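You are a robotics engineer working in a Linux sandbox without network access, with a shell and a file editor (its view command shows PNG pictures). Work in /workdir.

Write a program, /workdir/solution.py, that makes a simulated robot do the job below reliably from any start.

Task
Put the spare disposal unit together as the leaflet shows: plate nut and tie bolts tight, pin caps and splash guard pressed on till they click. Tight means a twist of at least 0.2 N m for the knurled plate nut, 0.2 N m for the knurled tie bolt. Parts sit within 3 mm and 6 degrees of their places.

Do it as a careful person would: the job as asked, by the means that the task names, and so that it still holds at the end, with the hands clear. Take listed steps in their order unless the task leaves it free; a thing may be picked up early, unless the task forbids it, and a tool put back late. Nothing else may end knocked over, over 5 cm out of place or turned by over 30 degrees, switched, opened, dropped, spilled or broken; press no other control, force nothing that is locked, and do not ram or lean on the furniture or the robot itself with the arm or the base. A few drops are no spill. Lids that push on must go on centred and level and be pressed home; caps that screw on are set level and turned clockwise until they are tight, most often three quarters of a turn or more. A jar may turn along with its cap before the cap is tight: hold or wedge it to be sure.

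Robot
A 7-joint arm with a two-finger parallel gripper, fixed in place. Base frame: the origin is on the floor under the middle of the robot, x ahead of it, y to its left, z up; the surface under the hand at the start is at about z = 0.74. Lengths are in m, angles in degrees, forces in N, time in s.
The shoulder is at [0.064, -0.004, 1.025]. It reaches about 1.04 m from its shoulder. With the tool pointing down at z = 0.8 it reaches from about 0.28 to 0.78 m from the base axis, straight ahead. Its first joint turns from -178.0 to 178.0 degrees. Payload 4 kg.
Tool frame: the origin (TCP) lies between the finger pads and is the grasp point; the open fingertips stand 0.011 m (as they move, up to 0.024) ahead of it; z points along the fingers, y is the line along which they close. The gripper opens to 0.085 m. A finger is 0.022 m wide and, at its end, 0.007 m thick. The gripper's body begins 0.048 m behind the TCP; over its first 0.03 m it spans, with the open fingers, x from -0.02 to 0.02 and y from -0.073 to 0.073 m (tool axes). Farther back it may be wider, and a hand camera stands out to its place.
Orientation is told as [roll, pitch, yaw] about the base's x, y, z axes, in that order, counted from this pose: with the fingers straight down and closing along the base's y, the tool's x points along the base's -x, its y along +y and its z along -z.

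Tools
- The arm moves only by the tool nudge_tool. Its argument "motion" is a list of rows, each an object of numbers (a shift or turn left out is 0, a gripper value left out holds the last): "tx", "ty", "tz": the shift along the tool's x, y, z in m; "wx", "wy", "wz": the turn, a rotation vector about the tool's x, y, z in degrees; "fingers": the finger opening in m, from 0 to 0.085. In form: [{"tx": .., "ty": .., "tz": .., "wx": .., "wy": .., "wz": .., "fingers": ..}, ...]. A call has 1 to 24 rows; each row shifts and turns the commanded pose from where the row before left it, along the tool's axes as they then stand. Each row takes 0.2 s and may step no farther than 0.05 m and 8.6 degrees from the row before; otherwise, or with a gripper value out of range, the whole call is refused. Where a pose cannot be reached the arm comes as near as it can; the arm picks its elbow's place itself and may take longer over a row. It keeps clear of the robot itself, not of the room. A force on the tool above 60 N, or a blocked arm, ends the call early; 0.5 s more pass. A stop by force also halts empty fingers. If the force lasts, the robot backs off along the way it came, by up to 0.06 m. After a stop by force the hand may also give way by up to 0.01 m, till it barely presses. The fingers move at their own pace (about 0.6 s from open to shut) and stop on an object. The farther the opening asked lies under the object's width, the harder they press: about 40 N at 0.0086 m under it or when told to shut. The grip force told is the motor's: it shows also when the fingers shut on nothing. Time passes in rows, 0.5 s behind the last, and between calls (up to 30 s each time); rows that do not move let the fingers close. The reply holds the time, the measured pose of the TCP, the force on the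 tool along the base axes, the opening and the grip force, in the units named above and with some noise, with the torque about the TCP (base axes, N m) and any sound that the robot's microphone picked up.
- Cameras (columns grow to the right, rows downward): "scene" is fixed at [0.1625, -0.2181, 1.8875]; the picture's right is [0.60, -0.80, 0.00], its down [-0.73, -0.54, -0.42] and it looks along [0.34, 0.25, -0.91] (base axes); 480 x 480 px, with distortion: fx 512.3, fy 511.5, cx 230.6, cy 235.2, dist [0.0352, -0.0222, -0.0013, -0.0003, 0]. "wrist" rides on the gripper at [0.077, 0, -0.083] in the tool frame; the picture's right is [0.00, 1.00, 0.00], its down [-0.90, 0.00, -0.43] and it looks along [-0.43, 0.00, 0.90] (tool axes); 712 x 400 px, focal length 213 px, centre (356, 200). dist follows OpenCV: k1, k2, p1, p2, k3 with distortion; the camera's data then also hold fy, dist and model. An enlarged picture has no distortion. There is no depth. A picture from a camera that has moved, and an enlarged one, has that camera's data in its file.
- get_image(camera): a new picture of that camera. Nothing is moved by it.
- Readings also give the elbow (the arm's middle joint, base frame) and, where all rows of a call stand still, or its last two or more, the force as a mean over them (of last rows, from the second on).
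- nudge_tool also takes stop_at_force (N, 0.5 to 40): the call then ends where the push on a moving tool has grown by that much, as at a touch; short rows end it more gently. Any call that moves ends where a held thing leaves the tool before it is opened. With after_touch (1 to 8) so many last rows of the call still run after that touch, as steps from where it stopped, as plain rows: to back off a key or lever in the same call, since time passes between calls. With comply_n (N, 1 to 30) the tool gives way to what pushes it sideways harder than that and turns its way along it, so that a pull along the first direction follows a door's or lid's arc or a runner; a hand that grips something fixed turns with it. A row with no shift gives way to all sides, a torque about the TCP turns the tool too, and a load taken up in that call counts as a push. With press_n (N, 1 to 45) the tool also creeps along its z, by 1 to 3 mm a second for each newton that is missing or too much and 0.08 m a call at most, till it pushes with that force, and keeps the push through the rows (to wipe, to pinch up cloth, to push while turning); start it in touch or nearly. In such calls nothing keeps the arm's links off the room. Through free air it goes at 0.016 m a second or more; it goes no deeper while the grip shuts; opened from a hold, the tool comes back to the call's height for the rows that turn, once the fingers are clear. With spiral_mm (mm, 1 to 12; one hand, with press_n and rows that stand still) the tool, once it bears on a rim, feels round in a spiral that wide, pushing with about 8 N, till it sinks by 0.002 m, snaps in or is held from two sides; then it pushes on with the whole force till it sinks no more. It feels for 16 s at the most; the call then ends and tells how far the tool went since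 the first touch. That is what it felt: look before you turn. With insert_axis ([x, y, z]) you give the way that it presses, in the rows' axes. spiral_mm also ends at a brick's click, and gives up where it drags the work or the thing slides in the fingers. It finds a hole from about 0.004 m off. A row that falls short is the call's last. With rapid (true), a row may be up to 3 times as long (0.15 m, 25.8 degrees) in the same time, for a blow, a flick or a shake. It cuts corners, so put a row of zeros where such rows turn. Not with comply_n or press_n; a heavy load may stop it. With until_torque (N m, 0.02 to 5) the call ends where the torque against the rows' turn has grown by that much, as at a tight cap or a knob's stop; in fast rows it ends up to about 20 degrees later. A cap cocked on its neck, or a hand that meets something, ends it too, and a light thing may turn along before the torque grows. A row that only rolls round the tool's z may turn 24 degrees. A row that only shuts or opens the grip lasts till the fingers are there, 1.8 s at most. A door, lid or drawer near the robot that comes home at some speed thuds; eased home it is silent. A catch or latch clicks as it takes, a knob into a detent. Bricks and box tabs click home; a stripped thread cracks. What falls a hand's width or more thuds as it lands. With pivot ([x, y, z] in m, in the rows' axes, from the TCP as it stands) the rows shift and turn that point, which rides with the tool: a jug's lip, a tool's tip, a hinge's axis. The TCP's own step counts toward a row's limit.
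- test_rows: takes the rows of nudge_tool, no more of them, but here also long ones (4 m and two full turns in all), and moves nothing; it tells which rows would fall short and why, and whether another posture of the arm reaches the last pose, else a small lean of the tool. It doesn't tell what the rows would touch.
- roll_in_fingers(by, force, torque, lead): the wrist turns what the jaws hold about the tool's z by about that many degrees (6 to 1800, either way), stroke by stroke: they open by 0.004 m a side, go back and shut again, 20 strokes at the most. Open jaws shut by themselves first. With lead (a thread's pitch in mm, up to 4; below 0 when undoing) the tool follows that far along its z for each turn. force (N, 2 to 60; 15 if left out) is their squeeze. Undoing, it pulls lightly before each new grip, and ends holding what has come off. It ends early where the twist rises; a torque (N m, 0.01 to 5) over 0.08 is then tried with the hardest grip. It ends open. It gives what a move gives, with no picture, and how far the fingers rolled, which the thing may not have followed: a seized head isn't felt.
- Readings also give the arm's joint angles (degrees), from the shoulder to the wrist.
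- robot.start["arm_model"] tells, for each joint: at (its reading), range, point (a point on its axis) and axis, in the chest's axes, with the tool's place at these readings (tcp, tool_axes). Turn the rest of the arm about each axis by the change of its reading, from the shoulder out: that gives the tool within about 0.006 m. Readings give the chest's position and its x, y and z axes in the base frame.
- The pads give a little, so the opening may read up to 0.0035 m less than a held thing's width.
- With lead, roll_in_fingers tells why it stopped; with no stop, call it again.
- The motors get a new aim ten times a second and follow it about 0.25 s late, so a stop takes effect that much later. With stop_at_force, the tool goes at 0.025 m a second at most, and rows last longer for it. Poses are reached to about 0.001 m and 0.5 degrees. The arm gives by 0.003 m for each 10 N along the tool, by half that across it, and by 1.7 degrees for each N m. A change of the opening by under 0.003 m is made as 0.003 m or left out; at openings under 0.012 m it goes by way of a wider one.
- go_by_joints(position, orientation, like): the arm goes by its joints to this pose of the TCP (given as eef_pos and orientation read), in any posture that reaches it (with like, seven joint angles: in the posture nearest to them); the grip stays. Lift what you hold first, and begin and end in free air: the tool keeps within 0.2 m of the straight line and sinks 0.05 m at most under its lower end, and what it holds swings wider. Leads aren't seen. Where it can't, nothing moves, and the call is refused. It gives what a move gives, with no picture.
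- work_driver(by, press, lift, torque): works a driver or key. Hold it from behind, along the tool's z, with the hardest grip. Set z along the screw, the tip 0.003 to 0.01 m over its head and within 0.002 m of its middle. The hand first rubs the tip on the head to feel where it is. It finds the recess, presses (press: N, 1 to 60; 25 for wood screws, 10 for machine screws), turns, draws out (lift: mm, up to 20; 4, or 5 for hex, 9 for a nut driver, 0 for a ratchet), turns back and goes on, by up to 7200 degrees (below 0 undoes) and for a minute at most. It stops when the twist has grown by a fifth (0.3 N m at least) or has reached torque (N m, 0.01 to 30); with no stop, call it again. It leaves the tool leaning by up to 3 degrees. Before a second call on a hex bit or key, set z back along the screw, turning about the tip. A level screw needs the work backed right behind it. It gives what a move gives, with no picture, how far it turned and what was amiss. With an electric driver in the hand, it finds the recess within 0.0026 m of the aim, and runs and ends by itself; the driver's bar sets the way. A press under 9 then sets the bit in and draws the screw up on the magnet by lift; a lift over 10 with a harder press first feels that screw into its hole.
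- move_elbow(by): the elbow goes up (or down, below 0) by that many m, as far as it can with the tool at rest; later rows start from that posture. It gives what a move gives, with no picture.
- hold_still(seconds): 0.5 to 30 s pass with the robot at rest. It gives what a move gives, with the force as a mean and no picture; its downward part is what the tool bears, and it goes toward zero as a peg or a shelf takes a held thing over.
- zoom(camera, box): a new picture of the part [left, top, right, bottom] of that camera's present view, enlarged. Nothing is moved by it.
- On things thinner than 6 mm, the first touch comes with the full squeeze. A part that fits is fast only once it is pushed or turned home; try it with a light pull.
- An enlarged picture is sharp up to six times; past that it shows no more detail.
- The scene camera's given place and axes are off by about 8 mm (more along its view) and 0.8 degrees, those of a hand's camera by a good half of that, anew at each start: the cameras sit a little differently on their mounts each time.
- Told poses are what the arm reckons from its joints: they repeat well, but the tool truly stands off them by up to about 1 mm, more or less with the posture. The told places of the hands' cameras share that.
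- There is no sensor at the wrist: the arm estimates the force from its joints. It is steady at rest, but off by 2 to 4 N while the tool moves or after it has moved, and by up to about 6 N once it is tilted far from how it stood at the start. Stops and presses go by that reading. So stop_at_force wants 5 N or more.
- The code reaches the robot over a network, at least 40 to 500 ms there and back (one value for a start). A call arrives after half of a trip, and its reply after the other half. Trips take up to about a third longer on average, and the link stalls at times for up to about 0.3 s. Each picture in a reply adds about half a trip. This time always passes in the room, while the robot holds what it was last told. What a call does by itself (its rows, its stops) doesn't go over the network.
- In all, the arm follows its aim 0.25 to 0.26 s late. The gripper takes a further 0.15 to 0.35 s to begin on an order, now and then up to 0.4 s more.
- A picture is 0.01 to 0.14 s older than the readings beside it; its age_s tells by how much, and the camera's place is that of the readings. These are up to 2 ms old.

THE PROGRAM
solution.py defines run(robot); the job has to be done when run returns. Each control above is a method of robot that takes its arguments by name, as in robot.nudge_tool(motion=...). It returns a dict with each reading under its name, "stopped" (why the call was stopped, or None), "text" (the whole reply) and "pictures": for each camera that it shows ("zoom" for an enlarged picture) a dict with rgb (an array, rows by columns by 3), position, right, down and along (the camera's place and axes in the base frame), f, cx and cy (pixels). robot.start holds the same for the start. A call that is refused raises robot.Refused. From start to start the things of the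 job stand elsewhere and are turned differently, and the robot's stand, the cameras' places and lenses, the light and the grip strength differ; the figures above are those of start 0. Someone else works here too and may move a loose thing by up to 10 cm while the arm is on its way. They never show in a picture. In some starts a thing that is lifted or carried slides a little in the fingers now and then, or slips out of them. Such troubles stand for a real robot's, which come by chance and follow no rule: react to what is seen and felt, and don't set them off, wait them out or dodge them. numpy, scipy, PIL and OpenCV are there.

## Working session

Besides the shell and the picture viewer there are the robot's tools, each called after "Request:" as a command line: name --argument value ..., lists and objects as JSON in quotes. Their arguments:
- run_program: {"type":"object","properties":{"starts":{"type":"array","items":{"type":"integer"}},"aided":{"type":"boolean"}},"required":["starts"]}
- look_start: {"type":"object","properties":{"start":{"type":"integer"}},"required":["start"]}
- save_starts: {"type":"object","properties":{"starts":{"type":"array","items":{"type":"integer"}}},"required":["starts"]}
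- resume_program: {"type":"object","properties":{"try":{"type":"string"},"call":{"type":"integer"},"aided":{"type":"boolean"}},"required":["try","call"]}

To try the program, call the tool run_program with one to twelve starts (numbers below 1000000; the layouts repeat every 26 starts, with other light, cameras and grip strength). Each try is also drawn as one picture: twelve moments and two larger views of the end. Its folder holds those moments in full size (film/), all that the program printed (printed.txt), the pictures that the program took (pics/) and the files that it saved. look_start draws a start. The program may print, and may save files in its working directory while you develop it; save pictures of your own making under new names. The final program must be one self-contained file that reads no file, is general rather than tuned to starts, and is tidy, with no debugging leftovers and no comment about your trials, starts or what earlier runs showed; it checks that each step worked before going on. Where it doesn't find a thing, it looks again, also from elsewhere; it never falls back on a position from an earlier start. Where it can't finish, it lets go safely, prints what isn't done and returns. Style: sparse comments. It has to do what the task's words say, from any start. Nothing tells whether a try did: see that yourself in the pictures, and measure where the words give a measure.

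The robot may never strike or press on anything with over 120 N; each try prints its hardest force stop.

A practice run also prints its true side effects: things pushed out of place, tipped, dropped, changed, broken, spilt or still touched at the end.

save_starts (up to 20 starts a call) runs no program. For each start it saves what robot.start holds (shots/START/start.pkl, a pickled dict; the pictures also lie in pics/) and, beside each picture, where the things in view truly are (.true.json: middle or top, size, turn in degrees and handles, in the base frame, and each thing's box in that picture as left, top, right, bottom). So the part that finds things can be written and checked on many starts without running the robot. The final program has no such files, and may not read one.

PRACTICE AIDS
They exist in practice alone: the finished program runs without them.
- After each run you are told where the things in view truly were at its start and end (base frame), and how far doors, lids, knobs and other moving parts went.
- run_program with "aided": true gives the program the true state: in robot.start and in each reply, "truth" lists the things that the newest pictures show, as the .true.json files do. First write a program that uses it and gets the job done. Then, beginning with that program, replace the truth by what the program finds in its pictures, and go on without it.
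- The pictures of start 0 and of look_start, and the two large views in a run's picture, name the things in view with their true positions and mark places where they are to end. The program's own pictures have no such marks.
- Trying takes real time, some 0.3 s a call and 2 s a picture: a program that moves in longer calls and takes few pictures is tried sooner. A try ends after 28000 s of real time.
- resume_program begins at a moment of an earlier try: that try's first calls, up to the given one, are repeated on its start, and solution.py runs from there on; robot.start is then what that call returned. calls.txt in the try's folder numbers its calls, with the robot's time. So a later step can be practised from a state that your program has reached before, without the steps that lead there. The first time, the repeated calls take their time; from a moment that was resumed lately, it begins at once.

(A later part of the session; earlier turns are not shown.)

```bash
cd /workdir; cat src/a_geometry.py src/b_parts.py
```

```text
"""Puts the spare disposal unit together. Lengths are in mm and angles in degrees."""
import contextlib
import itertools
import math
import re
from collections import defaultdict, namedtuple
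from functools import cached_property

import cv2
import numpy as np
from scipy import ndimage
from scipy.spatial.transform import Rotation

UP = np.array([0.0, 0.0, 1.0])
DOWN = np.diag([-1.0, 1.0, -1.0])


# ---------------------------------------------------------------- poses

def rot(vector):
    return cv2.Rodrigues(np.radians(np.asarray(vector, float)))[0]


def rotz(angle):
    return rot([0, 0, angle])


def rotvec(R):
    return Rotation.from_matrix(R).as_rotvec(degrees=True)


def pose(p=(0, 0, 0), R=np.eye(3)):
    T = np.eye(4)
    T[:3, :3], T[:3, 3] = R, p
    return T


def inv(T):
    return pose(-T[:3, :3].T @ T[:3, 3], T[:3, :3].T)


def apply(T, points):
    return np.asarray(points, float) @ T[:3, :3].T + T[:3, 3]


def shifted(T, by):
    return pose(T[:3, 3] + by, T[:3, :3])


def raised(T, by):
    return shifted(T, by * UP)


def unit(v):
    return v / (np.linalg.norm(v, axis=-1, keepdims=True) + 1e-12)


def bearing(v):
    return math.degrees(math.atan2(v[1], v[0]))


def polar(radius, angle, z=0.0):
    return np.array([radius * math.cos(math.radians(angle)), radius * math.sin(math.radians(angle)), z])


def wrap(angle, period=360.0):
    return (angle + period / 2) % period - period / 2


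def tilt_of(T):
    return math.degrees(math.acos(np.clip(T[2, 2], -1, 1)))


def apart(A, B):
    """Level distance between two poses."""
    return float(np.linalg.norm(A[:2, 3] - B[:2, 3]))


# ---------------------------------------------------------------- shapes

class Shape:
    """Upright tubes and boxes, and the edges that a camera sees on them."""

    def __init__(self, spacing):
        self.spacing = spacing
        self.points, self.tangents = np.zeros((0, 3)), np.zeros((0, 3))
        self.tubes, self.boxes, self.barrels = [], [], []

    def add(self, points, tangents):
        self.points = np.vstack([self.points, points])
        self.tangents = np.vstack([self.tangents, tangents])
        return self

    def count(self, length, least):
        return max(least, int(length / self.spacing))

    def circle(self, r, z, at=(0, 0)):
        a = np.linspace(0, 2 * np.pi, self.count(6.3 * r, 16), endpoint=False)
        return self.add(np.c_[at[0] + r * np.cos(a), at[1] + r * np.sin(a), z + 0 * a],
                        np.c_[-np.sin(a), np.cos(a), 0 * a])

    def line(self, a, b):
        a, b = np.asarray(a, float), np.asarray(b, float)
        n = self.count(np.linalg.norm(b - a), 2)
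        return self.add(a + np.outer((np.arange(n) + 0.5) / n, b - a), np.tile(unit(b - a), (n, 1)))

    def tube(self, r0, r1, z0, z1, at=(0, 0), rims=True):
        self.tubes.append((np.array([at[0], at[1]], float), r0, r1, z0, z1))
        self.barrels.append((np.array([at[0], at[1]], float), r1, z0, z1))
        if rims:
            for r, z in itertools.product((r0, r1) if r0 else (r1,), (z0, z1)):
                self.circle(r, z, at)
        return self

    def bevelled(self, r0, r1, z0, z1, inner=0.0, outer=0.0):
        """A tube whose inner and outer edges are chamfered."""
        self.tube(r0 + inner, r1, z0 + outer, z1 - outer, rims=False)
        self.tubes.append((np.zeros(2), r0 + inner, r1 - outer, z0, z1))
        self.tubes.append((np.zeros(2), r0, r1 - outer, z0 + inner, z1 - inner))
        rims = {(r1, z0 + outer), (r1, z1 - outer), (r1 - outer, z1)}
        if r0:
            rims |= {(r0, z0 + inner), (r0, z1 - inner), (r0 + inner, z1)}
        for r, z in sorted(rims):
            self.circle(r, z)
        return self

    def box(self, x, y, z, turn=0.0, edges=True, lean=0.0):
        R = rotz(turn) @ rot([-lean, 0, 0])
        low, high = np.array([x, y, z], float).T
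        self.boxes.append((R, low, high))
        if edges:
            for a, b in itertools.combinations(itertools.product(x, y, z), 2):
                if sum(p != q for p, q in zip(a, b)) == 1:
                    self.line(R @ a, R @ b)
        return self

    @cached_property
    def ball(self):
        """Middle and radius of a ball that holds the solids."""
        corners = [np.r_[at, 0] + polar(r, a, z) for at, _, r, *ends in self.tubes for z in ends
                   for a in range(0, 360, 45)]
        corners += [R @ c for R, low, high in self.boxes for c in itertools.product(*zip(low, high))]
        middle = (np.min(corners, axis=0) + np.max(corners, axis=0)) / 2
        return middle, np.linalg.norm(corners - middle, axis=1).max()

    def edges(self, eye):
        """Edge points and tangents, with the outlines of the barrels as seen from the eye."""
        points, tangents = [self.points], [self.tangents]
        for at, r, z0, z1 in self.barrels:
            away = eye[:2] - at
            spread = math.degrees(math.acos(min(1.0, r / (np.linalg.norm(away) + 1e-9))))
            n = self.count(z1 - z0, 2)
            for side in (-spread, spread) if spread > 15 else ():
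                foot = at + polar(r, bearing(away) + side)[:2]
                points.append(np.c_[np.tile(foot, (n, 1)), z0 + (np.arange(n) + 0.5) / n * (z1 - z0)])
                tangents.append(np.tile(UP, (n, 1)))
        return np.vstack(points), np.vstack(tangents)

    def hides(self, points, eye, grow):
        """Which points the solids, grown by that much, hide from the eye."""
        ray = eye - points + 1e-9
        hidden = np.zeros(len(points), bool)
        for at, r0, r1, z0, z1 in self.tubes:
            t = np.sort((np.array([[z0 - grow], [z1 + grow]]) - points[:, 2]) / ray[:, 2], axis=0).clip(0, 1)
            p, d = points[:, :2] - at, ray[:, :2]
            nearest = np.clip(-(p * d).sum(1) / (d * d).sum(1), t[0], t[1])
            near, a, b = (np.linalg.norm(p + d * s[:, None], axis=1) for s in (nearest, t[0], t[1]))
            hidden |= (t[1] > t[0]) & (near < r1 + grow) & (np.maximum(a, b) > (r0 - grow if r0 else -1))
        for R, low, high in self.boxes:
            p, d = points @ R, ray @ R + 1e-9
            a, b = (low - grow - p) / d, (high + grow - p) / d
            hidden |= np.minimum(a, b).max(1).clip(0, 1) < np.maximum(a, b).min(1).clip(0, 1)
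        return hidden

    def distance(self, points):
        """Signed distance of each point from the solids."""
        gaps = []
        for at, r0, r1, z0, z1 in self.tubes:
            r = np.linalg.norm(points[:, :2] - at, axis=1)
            gaps.append(np.c_[np.maximum(r - r1, r0 - r) if r0 else r - r1,
                              np.maximum(points[:, 2] - z1, z0 - points[:, 2])])
        for R, low, high in self.boxes:
            gaps.append(np.maximum(low - points @ R, points @ R - high))
        return np.min([np.linalg.norm(g.clip(0), axis=1) + g.max(1).clip(None, 0) for g in gaps], axis=0)


# ---------------------------------------------------------------- the parts

TABLE = 740.0
EARS = (30, 150, 270)
EAR_RADIUS = 80.0
PIN_RADIUS = 31.0
BLOCK_HOLES = (0, -60, 60)


def motor_shape():
    s = Shape(2.5).tube(52, 61.6, 0, 103.4, rims=False).tube(53.5, 61.6, 100, 105, rims=False)
    s.tube(0, 60, 0, 86.2, rims=False).box((50, 96), (-17, 17), (52, 86), -30, edges=False)
    s.barrels.clear()
    s.tube(0, 4.95, 86, 121, rims=False)
    s.circle(61.55, 105).circle(53.47, 105).circle(52, 103.35).circle(52, 86.35).circle(4, 122)
    for ear in EARS:
        R = rotz(ear)
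        s.box((61, 88.9), (-9.85, 9.85), (88.1, 105), ear).circle(3.7, 105, polar(EAR_RADIUS, ear))
        for side in (1, -1):
            s.box((64.75, 72), sorted((3.75 * side, 9.85 * side)), (105, 119), ear, edges=False)
            s.box((64.75, 72), sorted((6.2 * side, 9.85 * side)), (105, 123.8), ear, edges=False)
            prong = [(3.75 * side, 105), (3.75 * side, 119), (6.2 * side, 123.8), (9.85 * side, 123.8),
                     (9.85 * side, 105)]
            for a, b in zip(prong, prong[1:]):
                s.line(R @ (64.75, *a), R @ (72, *a))
                for x in (64.75, 72):
                    s.line(R @ (x, *a), R @ (x, *b))
    return s


def plate_shape():
    s = Shape(2.0).tube(5.3, 44.7, 0, 4, rims=False).tube(6.2, 14, 3, 15, rims=False)
    s.circle(44.7, 0.3).circle(44.6, 4).circle(14, 4).circle(13.9, 15).circle(6.25, 15)
    for side in (0, 180):
        s.tube(0, 2.95, 4, 21.2, polar(PIN_RADIUS, side), rims=False).circle(2.15, 22, polar(PIN_RADIUS, side))
        for dot in range(50, 131, 20):
            s.circle(2, 4, polar(36.1, side + dot))
    return s


def nut_shape():
    s = Shape(1.0).tube(0, 12.5, 0, 17.5, rims=False).tube(0, 10.8, 0, 20, rims=False)
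    s.barrels = [(np.zeros(2), 12.95, 1, 17.5)]
    return s.circle(12.7, 0.4).circle(12.83, 17.8).circle(10.92, 20).circle(6, 0)


def cap_shape():
    s = Shape(0.8).tube(0, 7, 0.9, 10.1, rims=False).tube(0, 6.1, 0.9, 11, rims=False).tube(4.05, 6.1, 0, 1, rims=False)
    del s.barrels[1:]
    for r, z in ((3.15, 0.9), (4.05, 0), (7, 0.9), (7, 7.25), (7, 7.8), (7, 10.1), (6.1, 11)):
        s.circle(r, z)
    return s


def slotted_shape():
    s = Shape(2.5).bevelled(47.5, 51.45, 0, 35, 0.6, 0.6)
    s.spacing = 5.0
    for slot, r in itertools.product(range(0, 360, 15), (47.3, 51.55)):
        corners = [rotz(slot) @ (r, y, z) for y, z in ((-1.8, 9), (1.8, 9), (1.8, 26), (-1.8, 26), (-1.8, 9))]
        for a, b in zip(corners, corners[1:]):
            s.line(a, b)
    return s


def hopper_shape():
    s = Shape(2.5).tube(52.3, 60.75, 0, 50, rims=False).tube(38.2, 60.75, 48, 54, rims=False)
    s.tube(38.2, 42.95, 53, 85.7, rims=False)
    s.circle(60.75, 0.2).circle(60.75, 54).circle(42.95, 54).circle(42.85, 85.7).circle(38.2, 85.7)
    for ear in EARS:
        s.box((59.7, 90.85), (-10.7, 10.7), (48, 54), ear).circle(3.85, 54, polar(EAR_RADIUS, ear))
        s.box((60, 71), (-2.7, 2.7), (0, 48), ear)
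    return s


def guard_shape():
    s = Shape(2.5).tube(43.3, 48.45, 0.3, 15.6, rims=False).tube(22.8, 48, 11.5, 16, rims=False)
    s.barrels.pop()
    s.circle(48.45, 0.3).circle(48.45, 15.6).circle(22, 14.9).circle(22, 12.3).circle(45, 0.3)
    for slit, y in itertools.product(range(0, 360, 45), (-0.7, 0.7)):
        s.line(rotz(slit) @ (23, y, 16), rotz(slit) @ (40, y, 16))
    return s


def bolt_shape():
    s = Shape(1.5).tube(0, 2.92, 1.4, 16.5, rims=False).tube(0, 2.75, 16.5, 69, rims=False)
    s.tube(0, 6.95, 69, 75).tube(0, 12.35, 75, 86.7).tube(0, 11, 80, 88, rims=False).circle(11, 88)
    return s.circle(1.7, 0).circle(1.65, 0).circle(1.6, 0)


def block_shape():
    s = Shape(3.0).box((-85, 85), (-25, 25), (0, 40))
    for x in BLOCK_HOLES:
        s.circle(3.7, 40, (x, 0))
    return s


def rack_shape():
    s = Shape(3.0)
    for side in (0, 180):
        s.box((-75, 75), (26, 34), (0, 12), side).box((62, 72), (-26, 26), (0, 4), side, edges=False)
    return s


def leaflet_shape():
    s, R = Shape(6.0), rot([-30, 0, 0])
    s.box((-215, 215), (0, 12), (0, 308), edges=False, lean=30)
    for depth in (30, 60, 90, 120):
        s.box((-215, 215), (depth, 165), (0, 1.7 * depth), edges=False)
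    for height in (0, 97, 186, 308):
        s.line(R @ (-215, 0, height), R @ (215, 0, height))
    for x in (-215, 215):
        s.line((x, 0, 0), R @ (x, 0, 308))
    return s


SHAPES = {
    "motor": motor_shape(),
    "seal": Shape(1.2).bevelled(5.35, 15, 0, 8, 1, 0.6),
    "plate": plate_shape(),
    "nut": nut_shape(),
    "lug": Shape(1.0).box((-6.45, 6.45), (-13.4, 13.4), (0.1, 9.85)).circle(3.5, 9.85),
    "cap": cap_shape(),
    "ring": slotted_shape(),
    "gasket": Shape(2.5).tube(52, 62, 0.5, 5.2),
    "hopper": hopper_shape(),
    "bolt": bolt_shape(),
    "mount": Shape(2.5).bevelled(43.65, 55.6, 0, 9, 1, 0),
    "guard": guard_shape(),
    "block": block_shape(),
    "rack": rack_shape(),
    "leaflet": leaflet_shape(),
}
HEAD = Shape(1.5).tube(0, 12.35, 74, 88)
OUTLET = Shape(1.5).tube(0, 14, 62, 88, rims=False).tube(0, 16.5, 88, 96)
OUTLET_PLACE = pose([0, 0, 69], rotz(-30) @ rot([0, 90, 0]))


# ---------------------------------------------------------------- the hand

MOUNT = pose([76.9, 0, -82.9], rot([-20, -20, 88.37]))


def finger_tip(opening):
    """How far the fingertips stand ahead of the TCP; they swing on links."""
    return math.sqrt(57.5 ** 2 - (opening / 2 - 5.7) ** 2) - 33.1


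def finger_shape(opening):
    s, y, tip = Shape(3.0), opening / 2, finger_tip(opening)
    for side in (0, 180):
        s.box((-11, 11), (y, y + 8), (tip - 38, tip - 3.5), side, edges=False)
        s.box((-8.7, 8.7), (y, y + 8), (tip - 38, tip), side, edges=False)
        s.box((-8, 8), (y + 4, y + 15), (tip - 38, tip - 7), side, edges=False)
        s.box((-20, 20), (y + 2, y + 34), (tip - 90, tip - 38), side, edges=False)
    return s


def hand_balls(opening):
    """Balls (x, y, z, radius) that make up the hand, in the tool's frame."""
    y, tip = opening / 2, finger_tip(opening)
    finger = [(x, y + out, tip - up, 0) for x in (-11, -5.5, 0, 5.5, 11) for out in (0, 7.5)
              for up in (0, 6, 14, 24, 36)]
    finger += [(x, y + 7.5, tip - up, 5) for x in (-3, 3) for up in (13, 20, 28, 36)]
    for x in (-8, 8):
        finger += [(x, y + 8, tip - 45, 10), (x, y + 25, tip - 51, 11), (x, y / 2 + 43, tip / 2 - 63, 14),
                   (x, 60, -75, 15), (x, y / 2 + 10, tip / 2 - 62, 14)]
    body = [(0, 0, -100, 42), (0, 0, -135, 45), *((*polar(30, a, -96), 13) for a in range(0, 360, 45))]
    body += [(0, 0, -back, 55) for back in (180, 225, 270, 310)]
    plug = [(-out, side, -87, 4.5) for out in (40, 46, 52) for side in (-13, -6.5, 0, 6.5, 13)]
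    plug += [(-45, side, -back, 13) for side in (-7, 7) for back in (97, 108, 120)]
    cameras = [(82, 0, -95, 30), (50, 0, -110, 22), *((58, side, -152, 24) for side in (-28, 0, 28))]
    return np.vstack([finger, np.array(finger) * [1, -1, 1, 1], body, plug, cameras])
```

```bash
cd /workdir; cat src/c_fit.py src/d_find.py
```

```text
# ---------------------------------------------------------------- fitting shapes to pictures

def camera_pose(picture):
    R = np.column_stack([picture["right"], picture["down"], picture["along"]])
    return pose(1000 * np.asarray(picture["position"]), Rotation.from_matrix(R).as_matrix())


def sample(image, uv):
    uv = np.asarray(uv, np.float32)
    return cv2.remap(image, uv[..., 0], uv[..., 1], cv2.INTER_LINEAR, borderMode=cv2.BORDER_REPLICATE)


def edge_field(tone):
    """Doubled edge direction at each pixel, of unit length where the edge is crisp."""
    gx, gy = (cv2.Sobel(tone, cv2.CV_32F, *order, scale=1 / 8) for order in ((1, 0), (0, 1)))
    xx, yy, xy = (gx * gx).sum(2), (gy * gy).sum(2), (gx * gy).sum(2)
    return np.dstack([xx - yy, 2 * xy]) / (xx + yy + 0.2 ** 2)[..., None]


def doubled(normals):
    return np.c_[normals[:, 0] ** 2 - normals[:, 1] ** 2, 2 * normals[:, 0] * normals[:, 1]]


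class View:
    """A picture, its camera, and the things that are known to stand in its way."""

    def __init__(self, picture, correction=np.eye(4), tool=None, screens=()):
        self.rgb = np.asarray(picture["rgb"], np.uint8)
        self.f, self.centre = picture["f"], np.array([picture["cx"], picture["cy"]]) - 0.5
        self.told = camera_pose(picture)
        self.camera = self.told @ correction
        self.tool, self.screens = tool, list(screens)
        self.tone = cv2.GaussianBlur(np.sqrt(self.rgb.astype(np.float32) + 8), (0, 0), 0.8)
        self.field = edge_field(self.tone)

    def project(self, points):
        q = apply(inv(self.camera), points)
        return self.f * q[..., :2] / np.maximum(q[..., 2:], 1.0) + self.centre

    def covers(self, uv, margin=3):
        return ((uv > margin) & (uv < np.array(self.rgb.shape[1::-1]) - 1 - margin)).all(-1)

    def on_level(self, uv, z):
        """Where the rays of these pixels meet the level z."""
        uv = np.asarray(uv, float)
        rays = np.concatenate([(uv - self.centre) / self.f, np.ones_like(uv[..., :1])], -1) @ self.camera[:3, :3].T
        return self.camera[:3, 3] + rays * (z - self.camera[2, 3]) / rays[..., 2:]

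    def screened(self, points):
        eye, hidden = self.camera[:3, 3], np.zeros(len(points), bool)
        rays = unit(points - eye)
        for shape, T, grow in self.screens:
            middle, radius = apply(T, shape.ball[0]) - eye, shape.ball[1] + 2
            near = ~hidden & (middle @ middle - (rays @ middle) ** 2 < radius ** 2)
            if near.any():
                hidden[near] = shape.hides(apply(inv(T), points[near]), apply(inv(T), eye), grow)
        return hidden

    def outline(self, shape, T):
        """The visible edge points of a shape: places, pixels and normals in the picture."""
        eye = apply(inv(T), self.camera[:3, 3])
        local, tangents = shape.edges(eye)
        points = apply(T, local)
        uv = self.project(points)
        keep = self.covers(uv) & ~shape.hides(local, eye, -0.15) & ~self.screened(points)
        along = unit(self.project(points + 0.1 * tangents @ T[:3, :3].T) - uv)
        return points[keep], uv[keep], (along[:, ::-1] * [1, -1])[keep]

    def contrast(self, uv, normals, reach):
        """Edge strength at each pixel step from -reach to reach along the normals."""
        lines = uv[:, None] + normals[:, None] * np.arange(-reach - 0.5, reach + 1)[:, None]
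        aside = (normals[:, ::-1] * [1, -1])[:, None]
        profile = sum(sample(self.tone, lines + s * aside) for s in (-1.5, 0, 1.5)) / 3
        return np.linalg.norm(np.diff(profile, axis=1), axis=2)

    def match(self, uv, normals, reach):
        """Offset and firmness of the likeliest edge near each predicted pixel."""
        g = self.contrast(uv, normals, reach + 4)
        a, b, c = g[:, 3:-5], g[:, 4:-4], g[:, 5:-3]
        crisp = (b - 0.8 * np.minimum(g[:, :-8], g[:, 8:])).clip(0) * ((b >= a) & (b > c))
        firm = crisp ** 2 / (crisp ** 2 + 0.16 ** 2)
        steps = np.arange(-reach, reach + 1)
        rows = np.arange(len(uv))
        best = (firm * crisp ** 0.25 * np.exp(-1.5 * (steps / reach) ** 2)).argmax(1)
        a, b, c = a[rows, best], b[rows, best], c[rows, best]
        return steps[best] + np.clip(0.5 * (c - a) / (2 * b - a - c + 1e-6), -0.5, 0.5), firm[rows, best]

    def slopes(self, points, normals):
        """Pixels along the normal for each mm that a point moves."""
        q = apply(inv(self.camera), points)
        return self.f / q[:, 2:] * np.c_[normals, -(normals * q[:, :2]).sum(1) / q[:, 2]] @ self.camera[:3, :3].T


def nudged(T, step, pivot):
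    """T shifted by step[:3] and turned by step[3:] about the pivot."""
    R = rot(step[3:])
    return pose(pivot + step[:3] - R @ pivot, R) @ T


def edge_equations(view, shape, T, reach):
    """Edge points, their slopes, how far off they are seen, and their weights."""
    points, uv, normals = view.outline(shape, T)
    if len(points) < 8:
        return points[:0], points[:0], np.zeros(0), np.zeros(0)
    offsets, firm = view.match(uv, normals, reach)
    weights = firm / (1 + (3 * offsets / reach) ** 2) ** 2 * min(1.0, 100 / len(points))
    return points, view.slopes(points, normals), offsets, weights


def edges_seen(view, shape, T, within=None):
    """The normals of a shape's visible edges, and how firmly each shows within so many pixels or a third of a mm."""
    within = within or max(1.5, 0.35 * view.f / np.linalg.norm(T[:3, 3] - view.camera[:3, 3]))
    _, uv, normals = view.outline(shape, T)
    if len(uv) < 12:
        return normals, np.zeros(len(uv))
    offsets, firm = view.match(uv, normals, math.ceil(within))
    return normals, firm * (np.abs(offsets) < within)


def shown(view, shape, T, within=None):
    """The share of a shape's visible edges that show in the picture."""
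    seen = edges_seen(view, shape, T, within)[1]
    return float(seen.sum()) / max(len(seen), 60)


def evidence(view, shape, T):
    """As shown, but low unless the edges of every direction show."""
    normals, seen = edges_seen(view, shape, T)
    shares = np.linalg.solve(normals.T @ normals + np.eye(2), normals.T @ (normals * seen[:, None]))
    return min(seen.sum() / max(len(seen), 60), np.linalg.eigvals(shares).real.min() + 0.1)


def scan(view, shape, poses, span, step, plane=np.eye(3)[:2]):
    """The best of these poses, each tried at shifts of up to span in that plane."""
    steps = np.arange(-round(span / step), round(span / step) + 1) * step
    shifts = np.array(list(itertools.product(steps, steps))) @ plane
    best, field = (-1.0, poses[0]), None
    for T in poses:
        points, uv, normals = view.outline(shape, T)
        if len(points) < 16:
            continue
        some = slice(None, None, len(uv) // 250 + 1)
        q = apply(inv(view.camera), points[some]) + (shifts @ view.camera[:3, :3])[:, None]
        if field is None:
            field = cv2.GaussianBlur(view.field, (0, 0), max(0.6 * step * view.f / q[..., 2].mean(), 0.5))
        moved = view.f * q[..., :2] / q[..., 2:] + view.centre
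        scores = (sample(field, moved) * doubled(normals[some])).sum((1, 2)) / (moved.shape[1] + 20)
        if scores.max() > best[0]:
            best = scores.max(), shifted(T, shifts[scores.argmax()])
    return best[1]


def fit(views, shape, T, sigma, reaches=(6, 4, 3, 2, 2), axes=np.eye(3), pivot=None):
    """Pulls a pose onto the edges; sigma tells how freely it shifts and turns along the axes."""
    pivot = T[:3, 3] if pivot is None else pivot
    stiffness = np.diag(1 / np.square(np.maximum(sigma, 1e-4)))
    total = np.zeros(6)
    for reach in reaches:
        H, g = stiffness.copy(), -stiffness @ total
        for view in views:
            points, slopes, offsets, weights = edge_equations(view, shape, T, reach)
            J = np.c_[slopes @ axes, np.radians(np.cross(points - pivot, slopes)) @ axes]
            H += J.T @ (J * weights[:, None])
            g += J.T @ (weights * offsets)
        step = np.linalg.solve(H, g)
        total += step
        T = nudged(T, np.r_[axes @ step[:3], axes @ step[3:]], pivot)
        pivot = pivot + axes @ step[:3]
    return T


def solve_mount(views, sightings):
    """The hand camera's true offset and the motor's pose, from where each view saw it."""
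    correction, T = np.eye(4), sightings[0]
    marks = np.array([polar(60, a, 105) for a in EARS])
    seen = [apply(inv(v.camera) @ S, marks) for v, S in zip(views, sightings)]
    T = pose([*T[:2, 3], TABLE], rotz(bearing(T[:, 0])))
    stiffness = np.diag(1 / np.square([6, 6, 6, 0.6, 0.6, 0.6, 50, 50, 0.4, 1e-3, 1e-3, 20]))
    for reach in (0, 0, 0, 7, 5, 3, 2, 2, 2):
        H = stiffness.copy()
        g = -stiffness @ np.r_[correction[:3, 3], rotvec(correction[:3, :3]), 0, 0, T[2, 3] - TABLE, 0, 0, 0]
        for view, local in zip(views, seen):
            view.camera = view.told @ correction
            if reach:
                points, slopes, offsets, weights = edge_equations(view, SHAPES["motor"], T, reach)
            else:
                points, slopes = np.repeat(apply(T, marks), 3, axis=0), np.tile(np.eye(3), (3, 1))
                offsets, weights = (apply(view.camera, local) - apply(T, marks)).ravel(), np.ones(9)
            R, eye = view.camera[:3, :3], view.camera[:3, 3]
            J = np.c_[-slopes @ R, -np.radians(np.cross(points - eye, slopes)) @ R,
                      slopes, np.radians(np.cross(points - T[:3, 3], slopes))]
            Hv, gv = J.T @ (J * weights[:, None]), J.T @ (weights * offsets)
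            # Each view may be off by itself, as the arm's reckoning is.
            own = Hv[:, :6] @ np.linalg.inv(Hv[:6, :6] + np.diag(1 / np.square([0.25] * 3 + [0.05] * 3)))
            H += Hv - own @ Hv[:6]
            g += gv - own @ gv[:6]
        step = np.linalg.solve(H, g)
        correction = correction @ pose(step[:3], rot(step[3:6]))
        T = nudged(T, step[6:], T[:3, 3])
    return correction, T


# ---------------------------------------------------------------- finding things on the table

# Hue, saturation and value ranges.
COLOURS = {
    "red": ((-18, 14), (0.4, 1), (0.18, 1)),
    "orange": ((15, 36), (0.68, 1), (0.25, 1)),
    "brass": ((36, 62), (0.49, 1), (0.2, 1)),
    "green": ((105, 175), (0.35, 1), (0.1, 1)),
    "black": ((-90, 270), (0, 1), (0, 0.25)),
    "wood": ((20, 52), (0.25, 0.9), (0.15, 1)),
    "steel": ((-90, 270), (0, 0.5), (0.08, 1)),
}
# Colour, height of the face seen from above, period of the turn, and least share of edges seen.
LOOKS = {
    "motor": ("steel", 105, 120, 0.4), "hopper": ("black", 54, 120, 0.53), "block": ("wood", 40, 180, 0.63),
    "guard": ("black", 16, 45, 0.63), "gasket": ("green", 5, 0, 0.58), "ring": ("steel", 35, 15, 0.62),
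    "mount": ("steel", 9, 0, 0.68), "plate": ("steel", 4, 180, 0.66), "bolt": ("brass", 12, 360, 0.6),
    "nut": ("brass", 14, 0, 0.62), "seal": ("orange", 7, 0, 0.6), "cap": ("red", 8, 0, 0.45),
    "lug": ("steel", 10, 180, 0.78),
}
BOLT_HEAD = np.array([0.0, 0.0, 81.5])
RACK = 12.0
# The tilts at which a thing can rest; it is laid out at the first.
TILTS = defaultdict(lambda: (0,), bolt=(82.6,), nut=(0, 90, 180), cap=(0, 90, 180), lug=(0, 90), guard=(0, 180))


def coloured(rgb, colour):
    hsv = cv2.cvtColor(rgb.astype(np.float32) / 255, cv2.COLOR_RGB2HSV)
    hsv[..., 0] = wrap(hsv[..., 0] - 90) + 90
    low, high = np.array(COLOURS[colour]).T
    return ((hsv >= low) & (hsv <= high)).all(-1)


def body_pixels(view, shape, T):
    """Pixels spread over what is seen of a shape."""
    _, uv, _ = view.outline(shape, T)
    if len(uv) < 12:
        return uv[:0]
    grid = np.array(list(itertools.product(*np.linspace(uv.min(0), uv.max(0), 28).T)))
    eye = apply(inv(T), view.camera[:3, 3])
    rays = unit(np.c_[(grid - view.centre) / view.f, np.ones(len(grid))] @ (inv(T) @ view.camera)[:3, :3].T)
    depth = np.linalg.norm(eye - shape.points.mean(0))
    return grid[shape.hides(eye + 3 * depth * rays, eye, -0.5) & ~view.screened(apply(T, eye + depth * rays))]


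def colour_share(view, kind, T):
    uv = body_pixels(view, HEAD if kind == "bolt" else SHAPES[kind], T)
    return coloured(sample(view.rgb, uv[None]), LOOKS[kind][0]).mean() if len(uv) > 10 else 0.0


def share_in_view(view, shape, T):
    points = apply(T, shape.points[::3])
    return np.mean(view.covers(view.project(points)) & ~view.screened(points))


def colour_seeds(view, kind, level):
    colour, height = LOOKS[kind][:2]
    mask = cv2.morphologyEx(coloured(view.rgb, colour).astype(np.uint8), cv2.MORPH_CLOSE, np.ones((3, 3)))
    size = view.f / (view.camera[2, 3] - TABLE) * (5 if kind == "cap" else 9)
    mask = mask.astype(np.float32)
    lumps = cv2.GaussianBlur(mask, (0, 0), 0.8 * size) - cv2.GaussianBlur(mask, (0, 0), 2 * size)
    rows, columns = np.nonzero((lumps == ndimage.maximum_filter(lumps, int(2 * size) + 1)) & (lumps > 0.15))
    order = np.argsort(-lumps[rows, columns])[:30]
    return [(view.on_level([columns[i], rows[i]], level + height)[:2], 0.0) for i in order]


def face_seeds(view, kind, level):
    """Places and turns at which the edges of the kind's upper face show at that level."""
    shape, height, period = SHAPES[kind], *LOOKS[kind][1:3]
    cell = 0.9 if kind == "lug" else 1.5
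    w, h = view.rgb.shape[1::-1]
    corners = view.on_level([[0, 0], [w, 0], [0, h], [w, h]], level + height)[:, :2]
    corners = corners.clip(view.camera[:2, 3] - 480, view.camera[:2, 3] + 480)
    x, y = np.meshgrid(*(np.arange(a, b, cell) for a, b in zip(corners.min(0), corners.max(0) + 200 * cell / 100)))
    uv = view.project(np.dstack([x, y, 0 * x + level + height]))
    finer = cell * view.f / (view.camera[2, 3] - level - height)
    field = edge_field(sample(cv2.GaussianBlur(view.tone, (0, 0), 0.4 * finer), uv)) * view.covers(uv)[..., None]
    field = cv2.GaussianBlur(field, (0, 0), 0.7)
    face = (np.abs(shape.points[:, 2] - height) < 0.7) & (np.abs(shape.tangents[:, 2]) < 0.5)
    half = int(np.linalg.norm(shape.points[face, :2], axis=1).max() / cell) + 2
    best, turns = np.full(x.shape, -1.0, np.float32), np.zeros(x.shape)
    for turn in {"lug": range(0, period, 12), "block": range(0, period, 4)}.get(kind, [0]):
        R = rotz(turn)
        spots = np.round(shape.points[face] @ R.T / cell).astype(int) + half
        kernel = np.zeros((2 * half + 1, 2 * half + 1, 2), np.float32)
        np.add.at(kernel, (spots[:, 1], spots[:, 0]), -doubled(shape.tangents[face] @ R.T) / face.sum())
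        score = sum(cv2.filter2D(field[..., i], -1, kernel[..., i], borderType=cv2.BORDER_CONSTANT) for i in (0, 1))
        turns[score > best] = turn
        best = np.maximum(best, score)
    rows, columns = np.nonzero((best == ndimage.maximum_filter(best, 7)) & (best > 0.15))
    order = np.argsort(-best[rows, columns])[:30]
    return [(np.array([x[i, j], y[i, j]]), turns[i, j]) for i, j in zip(rows[order], columns[order])]


def focus(kind, T):
    """The point by which a thing is spotted."""
    return apply(T, BOLT_HEAD if kind == "bolt" else SHAPES[kind].ball[0] * UP)


def underside(kind, T):
    return T[2, 3] if tilt_of(T) < 0.1 else apply(T, SHAPES[kind].points)[:, 2].min()


def rest(kind, place, turn, tilt, level=TABLE):
    """The pose of a thing that lies on that level, turned and tilted so."""
    T = pose(R=rotz(turn) @ rot([0, tilt, 0]))
    return shifted(T, [*(place[:2] - focus(kind, T)[:2]), level - underside(kind, T)])


def resting_poses(kind, place, turn, tilt, level):
    period = 360 if tilt % 180 else max(LOOKS[kind][2], 1)
    turns = np.arange(-6, 7, 2) if kind in ("lug", "block") else wrap(np.arange(0, period, 3), period)
    return [rest(kind, place, turn + a, tilt, level) for a in turns]


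def grounded(view, kind, T, level):
    """T, moved along the line of sight till it lies on that level."""
    ray = focus(kind, T) - view.camera[:3, 3]
    return shifted(T, ray * (level - underside(kind, T)) / ray[2])


def true_up(view, kind, T):
    """Settles what a fit of edges leaves in doubt: the plate's dots and the bolt's threads all look alike."""
    if kind == "plate":
        turned = scan(view, SHAPES[kind], [T @ pose(R=rotz(turn)) for turn in range(-90, 90, 2)], 0.6, 0.6)
        fits = [fit([view], SHAPES[kind], P, [0.5, 0.5, 0, 0, 0, 3]) for P in (T, turned)]
        return max(fits, key=lambda P: shown(view, SHAPES[kind], P))
    if kind != "bolt":
        return T
    head = apply(T, BOLT_HEAD)
    across = unit(np.cross(T[:3, 2], head - view.camera[:3, 3]))
    heights, front = np.linspace(-5, 5, 40), 1.7 * np.cross(T[:3, 2], across) @ T[:3, :3]

    def ending(swing):
        spine = apply(nudged(T, np.r_[0, 0, 0, swing * across], head), np.outer(heights - 0.8, UP) + front)
        uv = view.project(spine[:, None] + np.outer(np.linspace(-3.5, 3.5, 15), across))
        if not view.covers(uv).all() or view.screened(spine[8:]).any():
            return 0.0
        busy = np.log(0.15 + np.linalg.norm(np.diff(sample(view.tone, uv), axis=1), axis=2).mean(1))
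        weights = np.sign(heights) * (6 - np.abs(heights))
        return 2 * busy @ weights / np.abs(weights).sum() - 0.01 * abs(swing)

    swing = max(np.arange(-16, 16.1, 0.25), key=ending)
    return nudged(T, np.r_[0, 0, 0, swing * across], head) if ending(swing) > ending(0) + 1 else T


def settle(view, kind, T, loose=1.0):
    """Fits a thing that rests on something level; a bolt may also lie across something."""
    if kind != "bolt":
        return fit([view], SHAPES[kind], T, [4, 4, 0.5 * loose, 0, 0, 5 if LOOKS[kind][2] else 0])
    T = fit([view], SHAPES[kind], T, [4, 4, 0.5 * loose, 3, 3, 5], pivot=apply(T, BOLT_HEAD))
    if abs(tilt_of(T) - TILTS[kind][0]) > 6:
        return T
    flat = rest(kind, focus(kind, T), bearing(T[:, 2]), TILTS[kind][0])
    flat = fit([view], SHAPES[kind], flat, [4, 4, 0.3, 0, 0, 5], pivot=apply(T, BOLT_HEAD))
    return flat if shown(view, SHAPES[kind], flat) > shown(view, SHAPES[kind], T) - 0.05 else T


def tumbled(view, kind, T):
    """The best fit near T for each side on which the thing may lie."""
    level = TABLE if underside(kind, T) < TABLE + 2.5 else underside(kind, T)
    for tilt in TILTS[kind]:
        poses = resting_poses(kind, focus(kind, T), bearing(T[:, 1]) - 90, tilt, level)[::2]
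        best = scan(view, SHAPES[kind], [scan(view, SHAPES[kind], poses, 8, 1)], 1, 0.25)
        yield settle(view, kind, true_up(view, kind, best))


def leaning(view, kind, T):
    """The best fit near T of a thing that leans on another."""
    shape, level = SHAPES[kind], underside(kind, T)
    for step, span in ((7, 0.3), (2, 0.08), (0.7, 0.03)):
        turns = [np.r_[0, 0, 0, step * x, step * y, 0] for x, y in itertools.product(range(-5, 6), repeat=2)
                 if math.hypot(x, y) < (5.5 if step > 2 else 3.5)]
        poses = [grounded(view, kind, nudged(T, turn, focus(kind, T)), level) for turn in turns]
        T = scan(view, shape, poses, span * shape.ball[1], span * shape.ball[1] / 7)
    return fit([view], shape, T, [3, 3, 3, 5, 5, 3], (8, 6, 4, 3, 2, 2), pivot=focus(kind, T))


def standing(view, T):
    """The best fit near T of a bolt that stands in a hole, where it has some play."""
    shape, pivot = SHAPES["bolt"], apply(T, 17 * UP)
    poses = [nudged(T, np.r_[0, 0, 0, x, y, 0], pivot) for x, y in itertools.product(np.arange(-3.5, 4, 0.5), repeat=2)]
    return fit([view], shape, scan(view, shape, poses, 1, 0.5), [0.5, 0.5, 0.5, 1, 1, 0], pivot=pivot)


def detect(view, kind, shelves=()):
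    """Things of this kind on the table or on these other levels, as (evidence, pose), best first."""
    shape, found = SHAPES[kind], []
    seeds = colour_seeds if kind in ("bolt", "nut", "seal", "cap") else face_seeds
    for level in {TABLE, TABLE + RACK * (kind == "gasket"), *shelves}:
        in_view = ((place, turn) for place, turn in seeds(view, kind, level)
                   if share_in_view(view, HEAD if kind == "bolt" else shape,
                                    rest(kind, place, turn, TILTS[kind][0], level)) > 0.4)
        for place, turn in itertools.islice(in_view, 8 if shape.ball[1] < 46 else 4):
            poses = resting_poses(kind, place, turn, TILTS[kind][0], level)
            if kind != "bolt" and colour_share(view, kind, poses[0]) < 0.25:
                continue
            T = settle(view, kind, scan(view, shape, poses, 6, 1.2), 6.0)
            seen = share_in_view(view, shape, T)
            if seen > 0.55 and colour_share(view, kind, T) > 0.4:
                score = evidence(view, shape, T) * (0.55 + 0.45 * seen) - 0.009 * abs(T[2, 3] - poses[0][2, 3])
                found.append((score, T if kind == "bolt" else grounded(view, kind, T, level)))
    return sorted(found, key=lambda f: -f[0])


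def find_rack(view, gasket):
    """The pose of the rack on which the gasket lies."""
    return scan(view, SHAPES["rack"], [pose([*gasket[:2, 3], TABLE], rotz(turn)) for turn in range(0, 180, 2)], 2, 2)


def find_leaflet(near, scene, work):
    """The leaflet's pose; it stands behind these points of the work and faces the robot."""
    shape = SHAPES["leaflet"]
    best = pose([*work.mean(0)[:2], TABLE], rotz(bearing(work.mean(0)) - 90))
    for views, span, step, turns in (([*near, scene], 400, 12, range(-75, 76, 3)), (near, 60, 4, range(-5, 6))):
        shifts = np.array(list(itertools.product(*[np.arange(-span, span + 1, step)] * 2, [0])))
        fields = [cv2.GaussianBlur(v.field, (0, 0), 0.4 * step * v.f / (v.camera[2, 3] - TABLE)) for v in views]
        tried = [(-math.inf, best)]
        for T in (best @ pose(R=rotz(turn)) for turn in turns):
            free = shifts[shifts @ T[:3, 1] > apply(inv(T), work)[:, 1].max()]
            if not len(free):
                continue
            points, scores = apply(T, shape.points[::3]), np.zeros(len(free))
            for view, field in zip(views, fields):
                along = unit(view.project(points + shape.tangents[::3] @ T[:3, :3].T) - view.project(points))
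                uv = view.project(points + free[:, None])
                scores -= ((sample(field, uv) * doubled(along)).sum(2) * view.covers(uv)).sum(1)
            tried.append((scores.max(), shifted(T, free[scores.argmax()])))
        best = max(tried, key=lambda t: t[0])[1]
    return best
```

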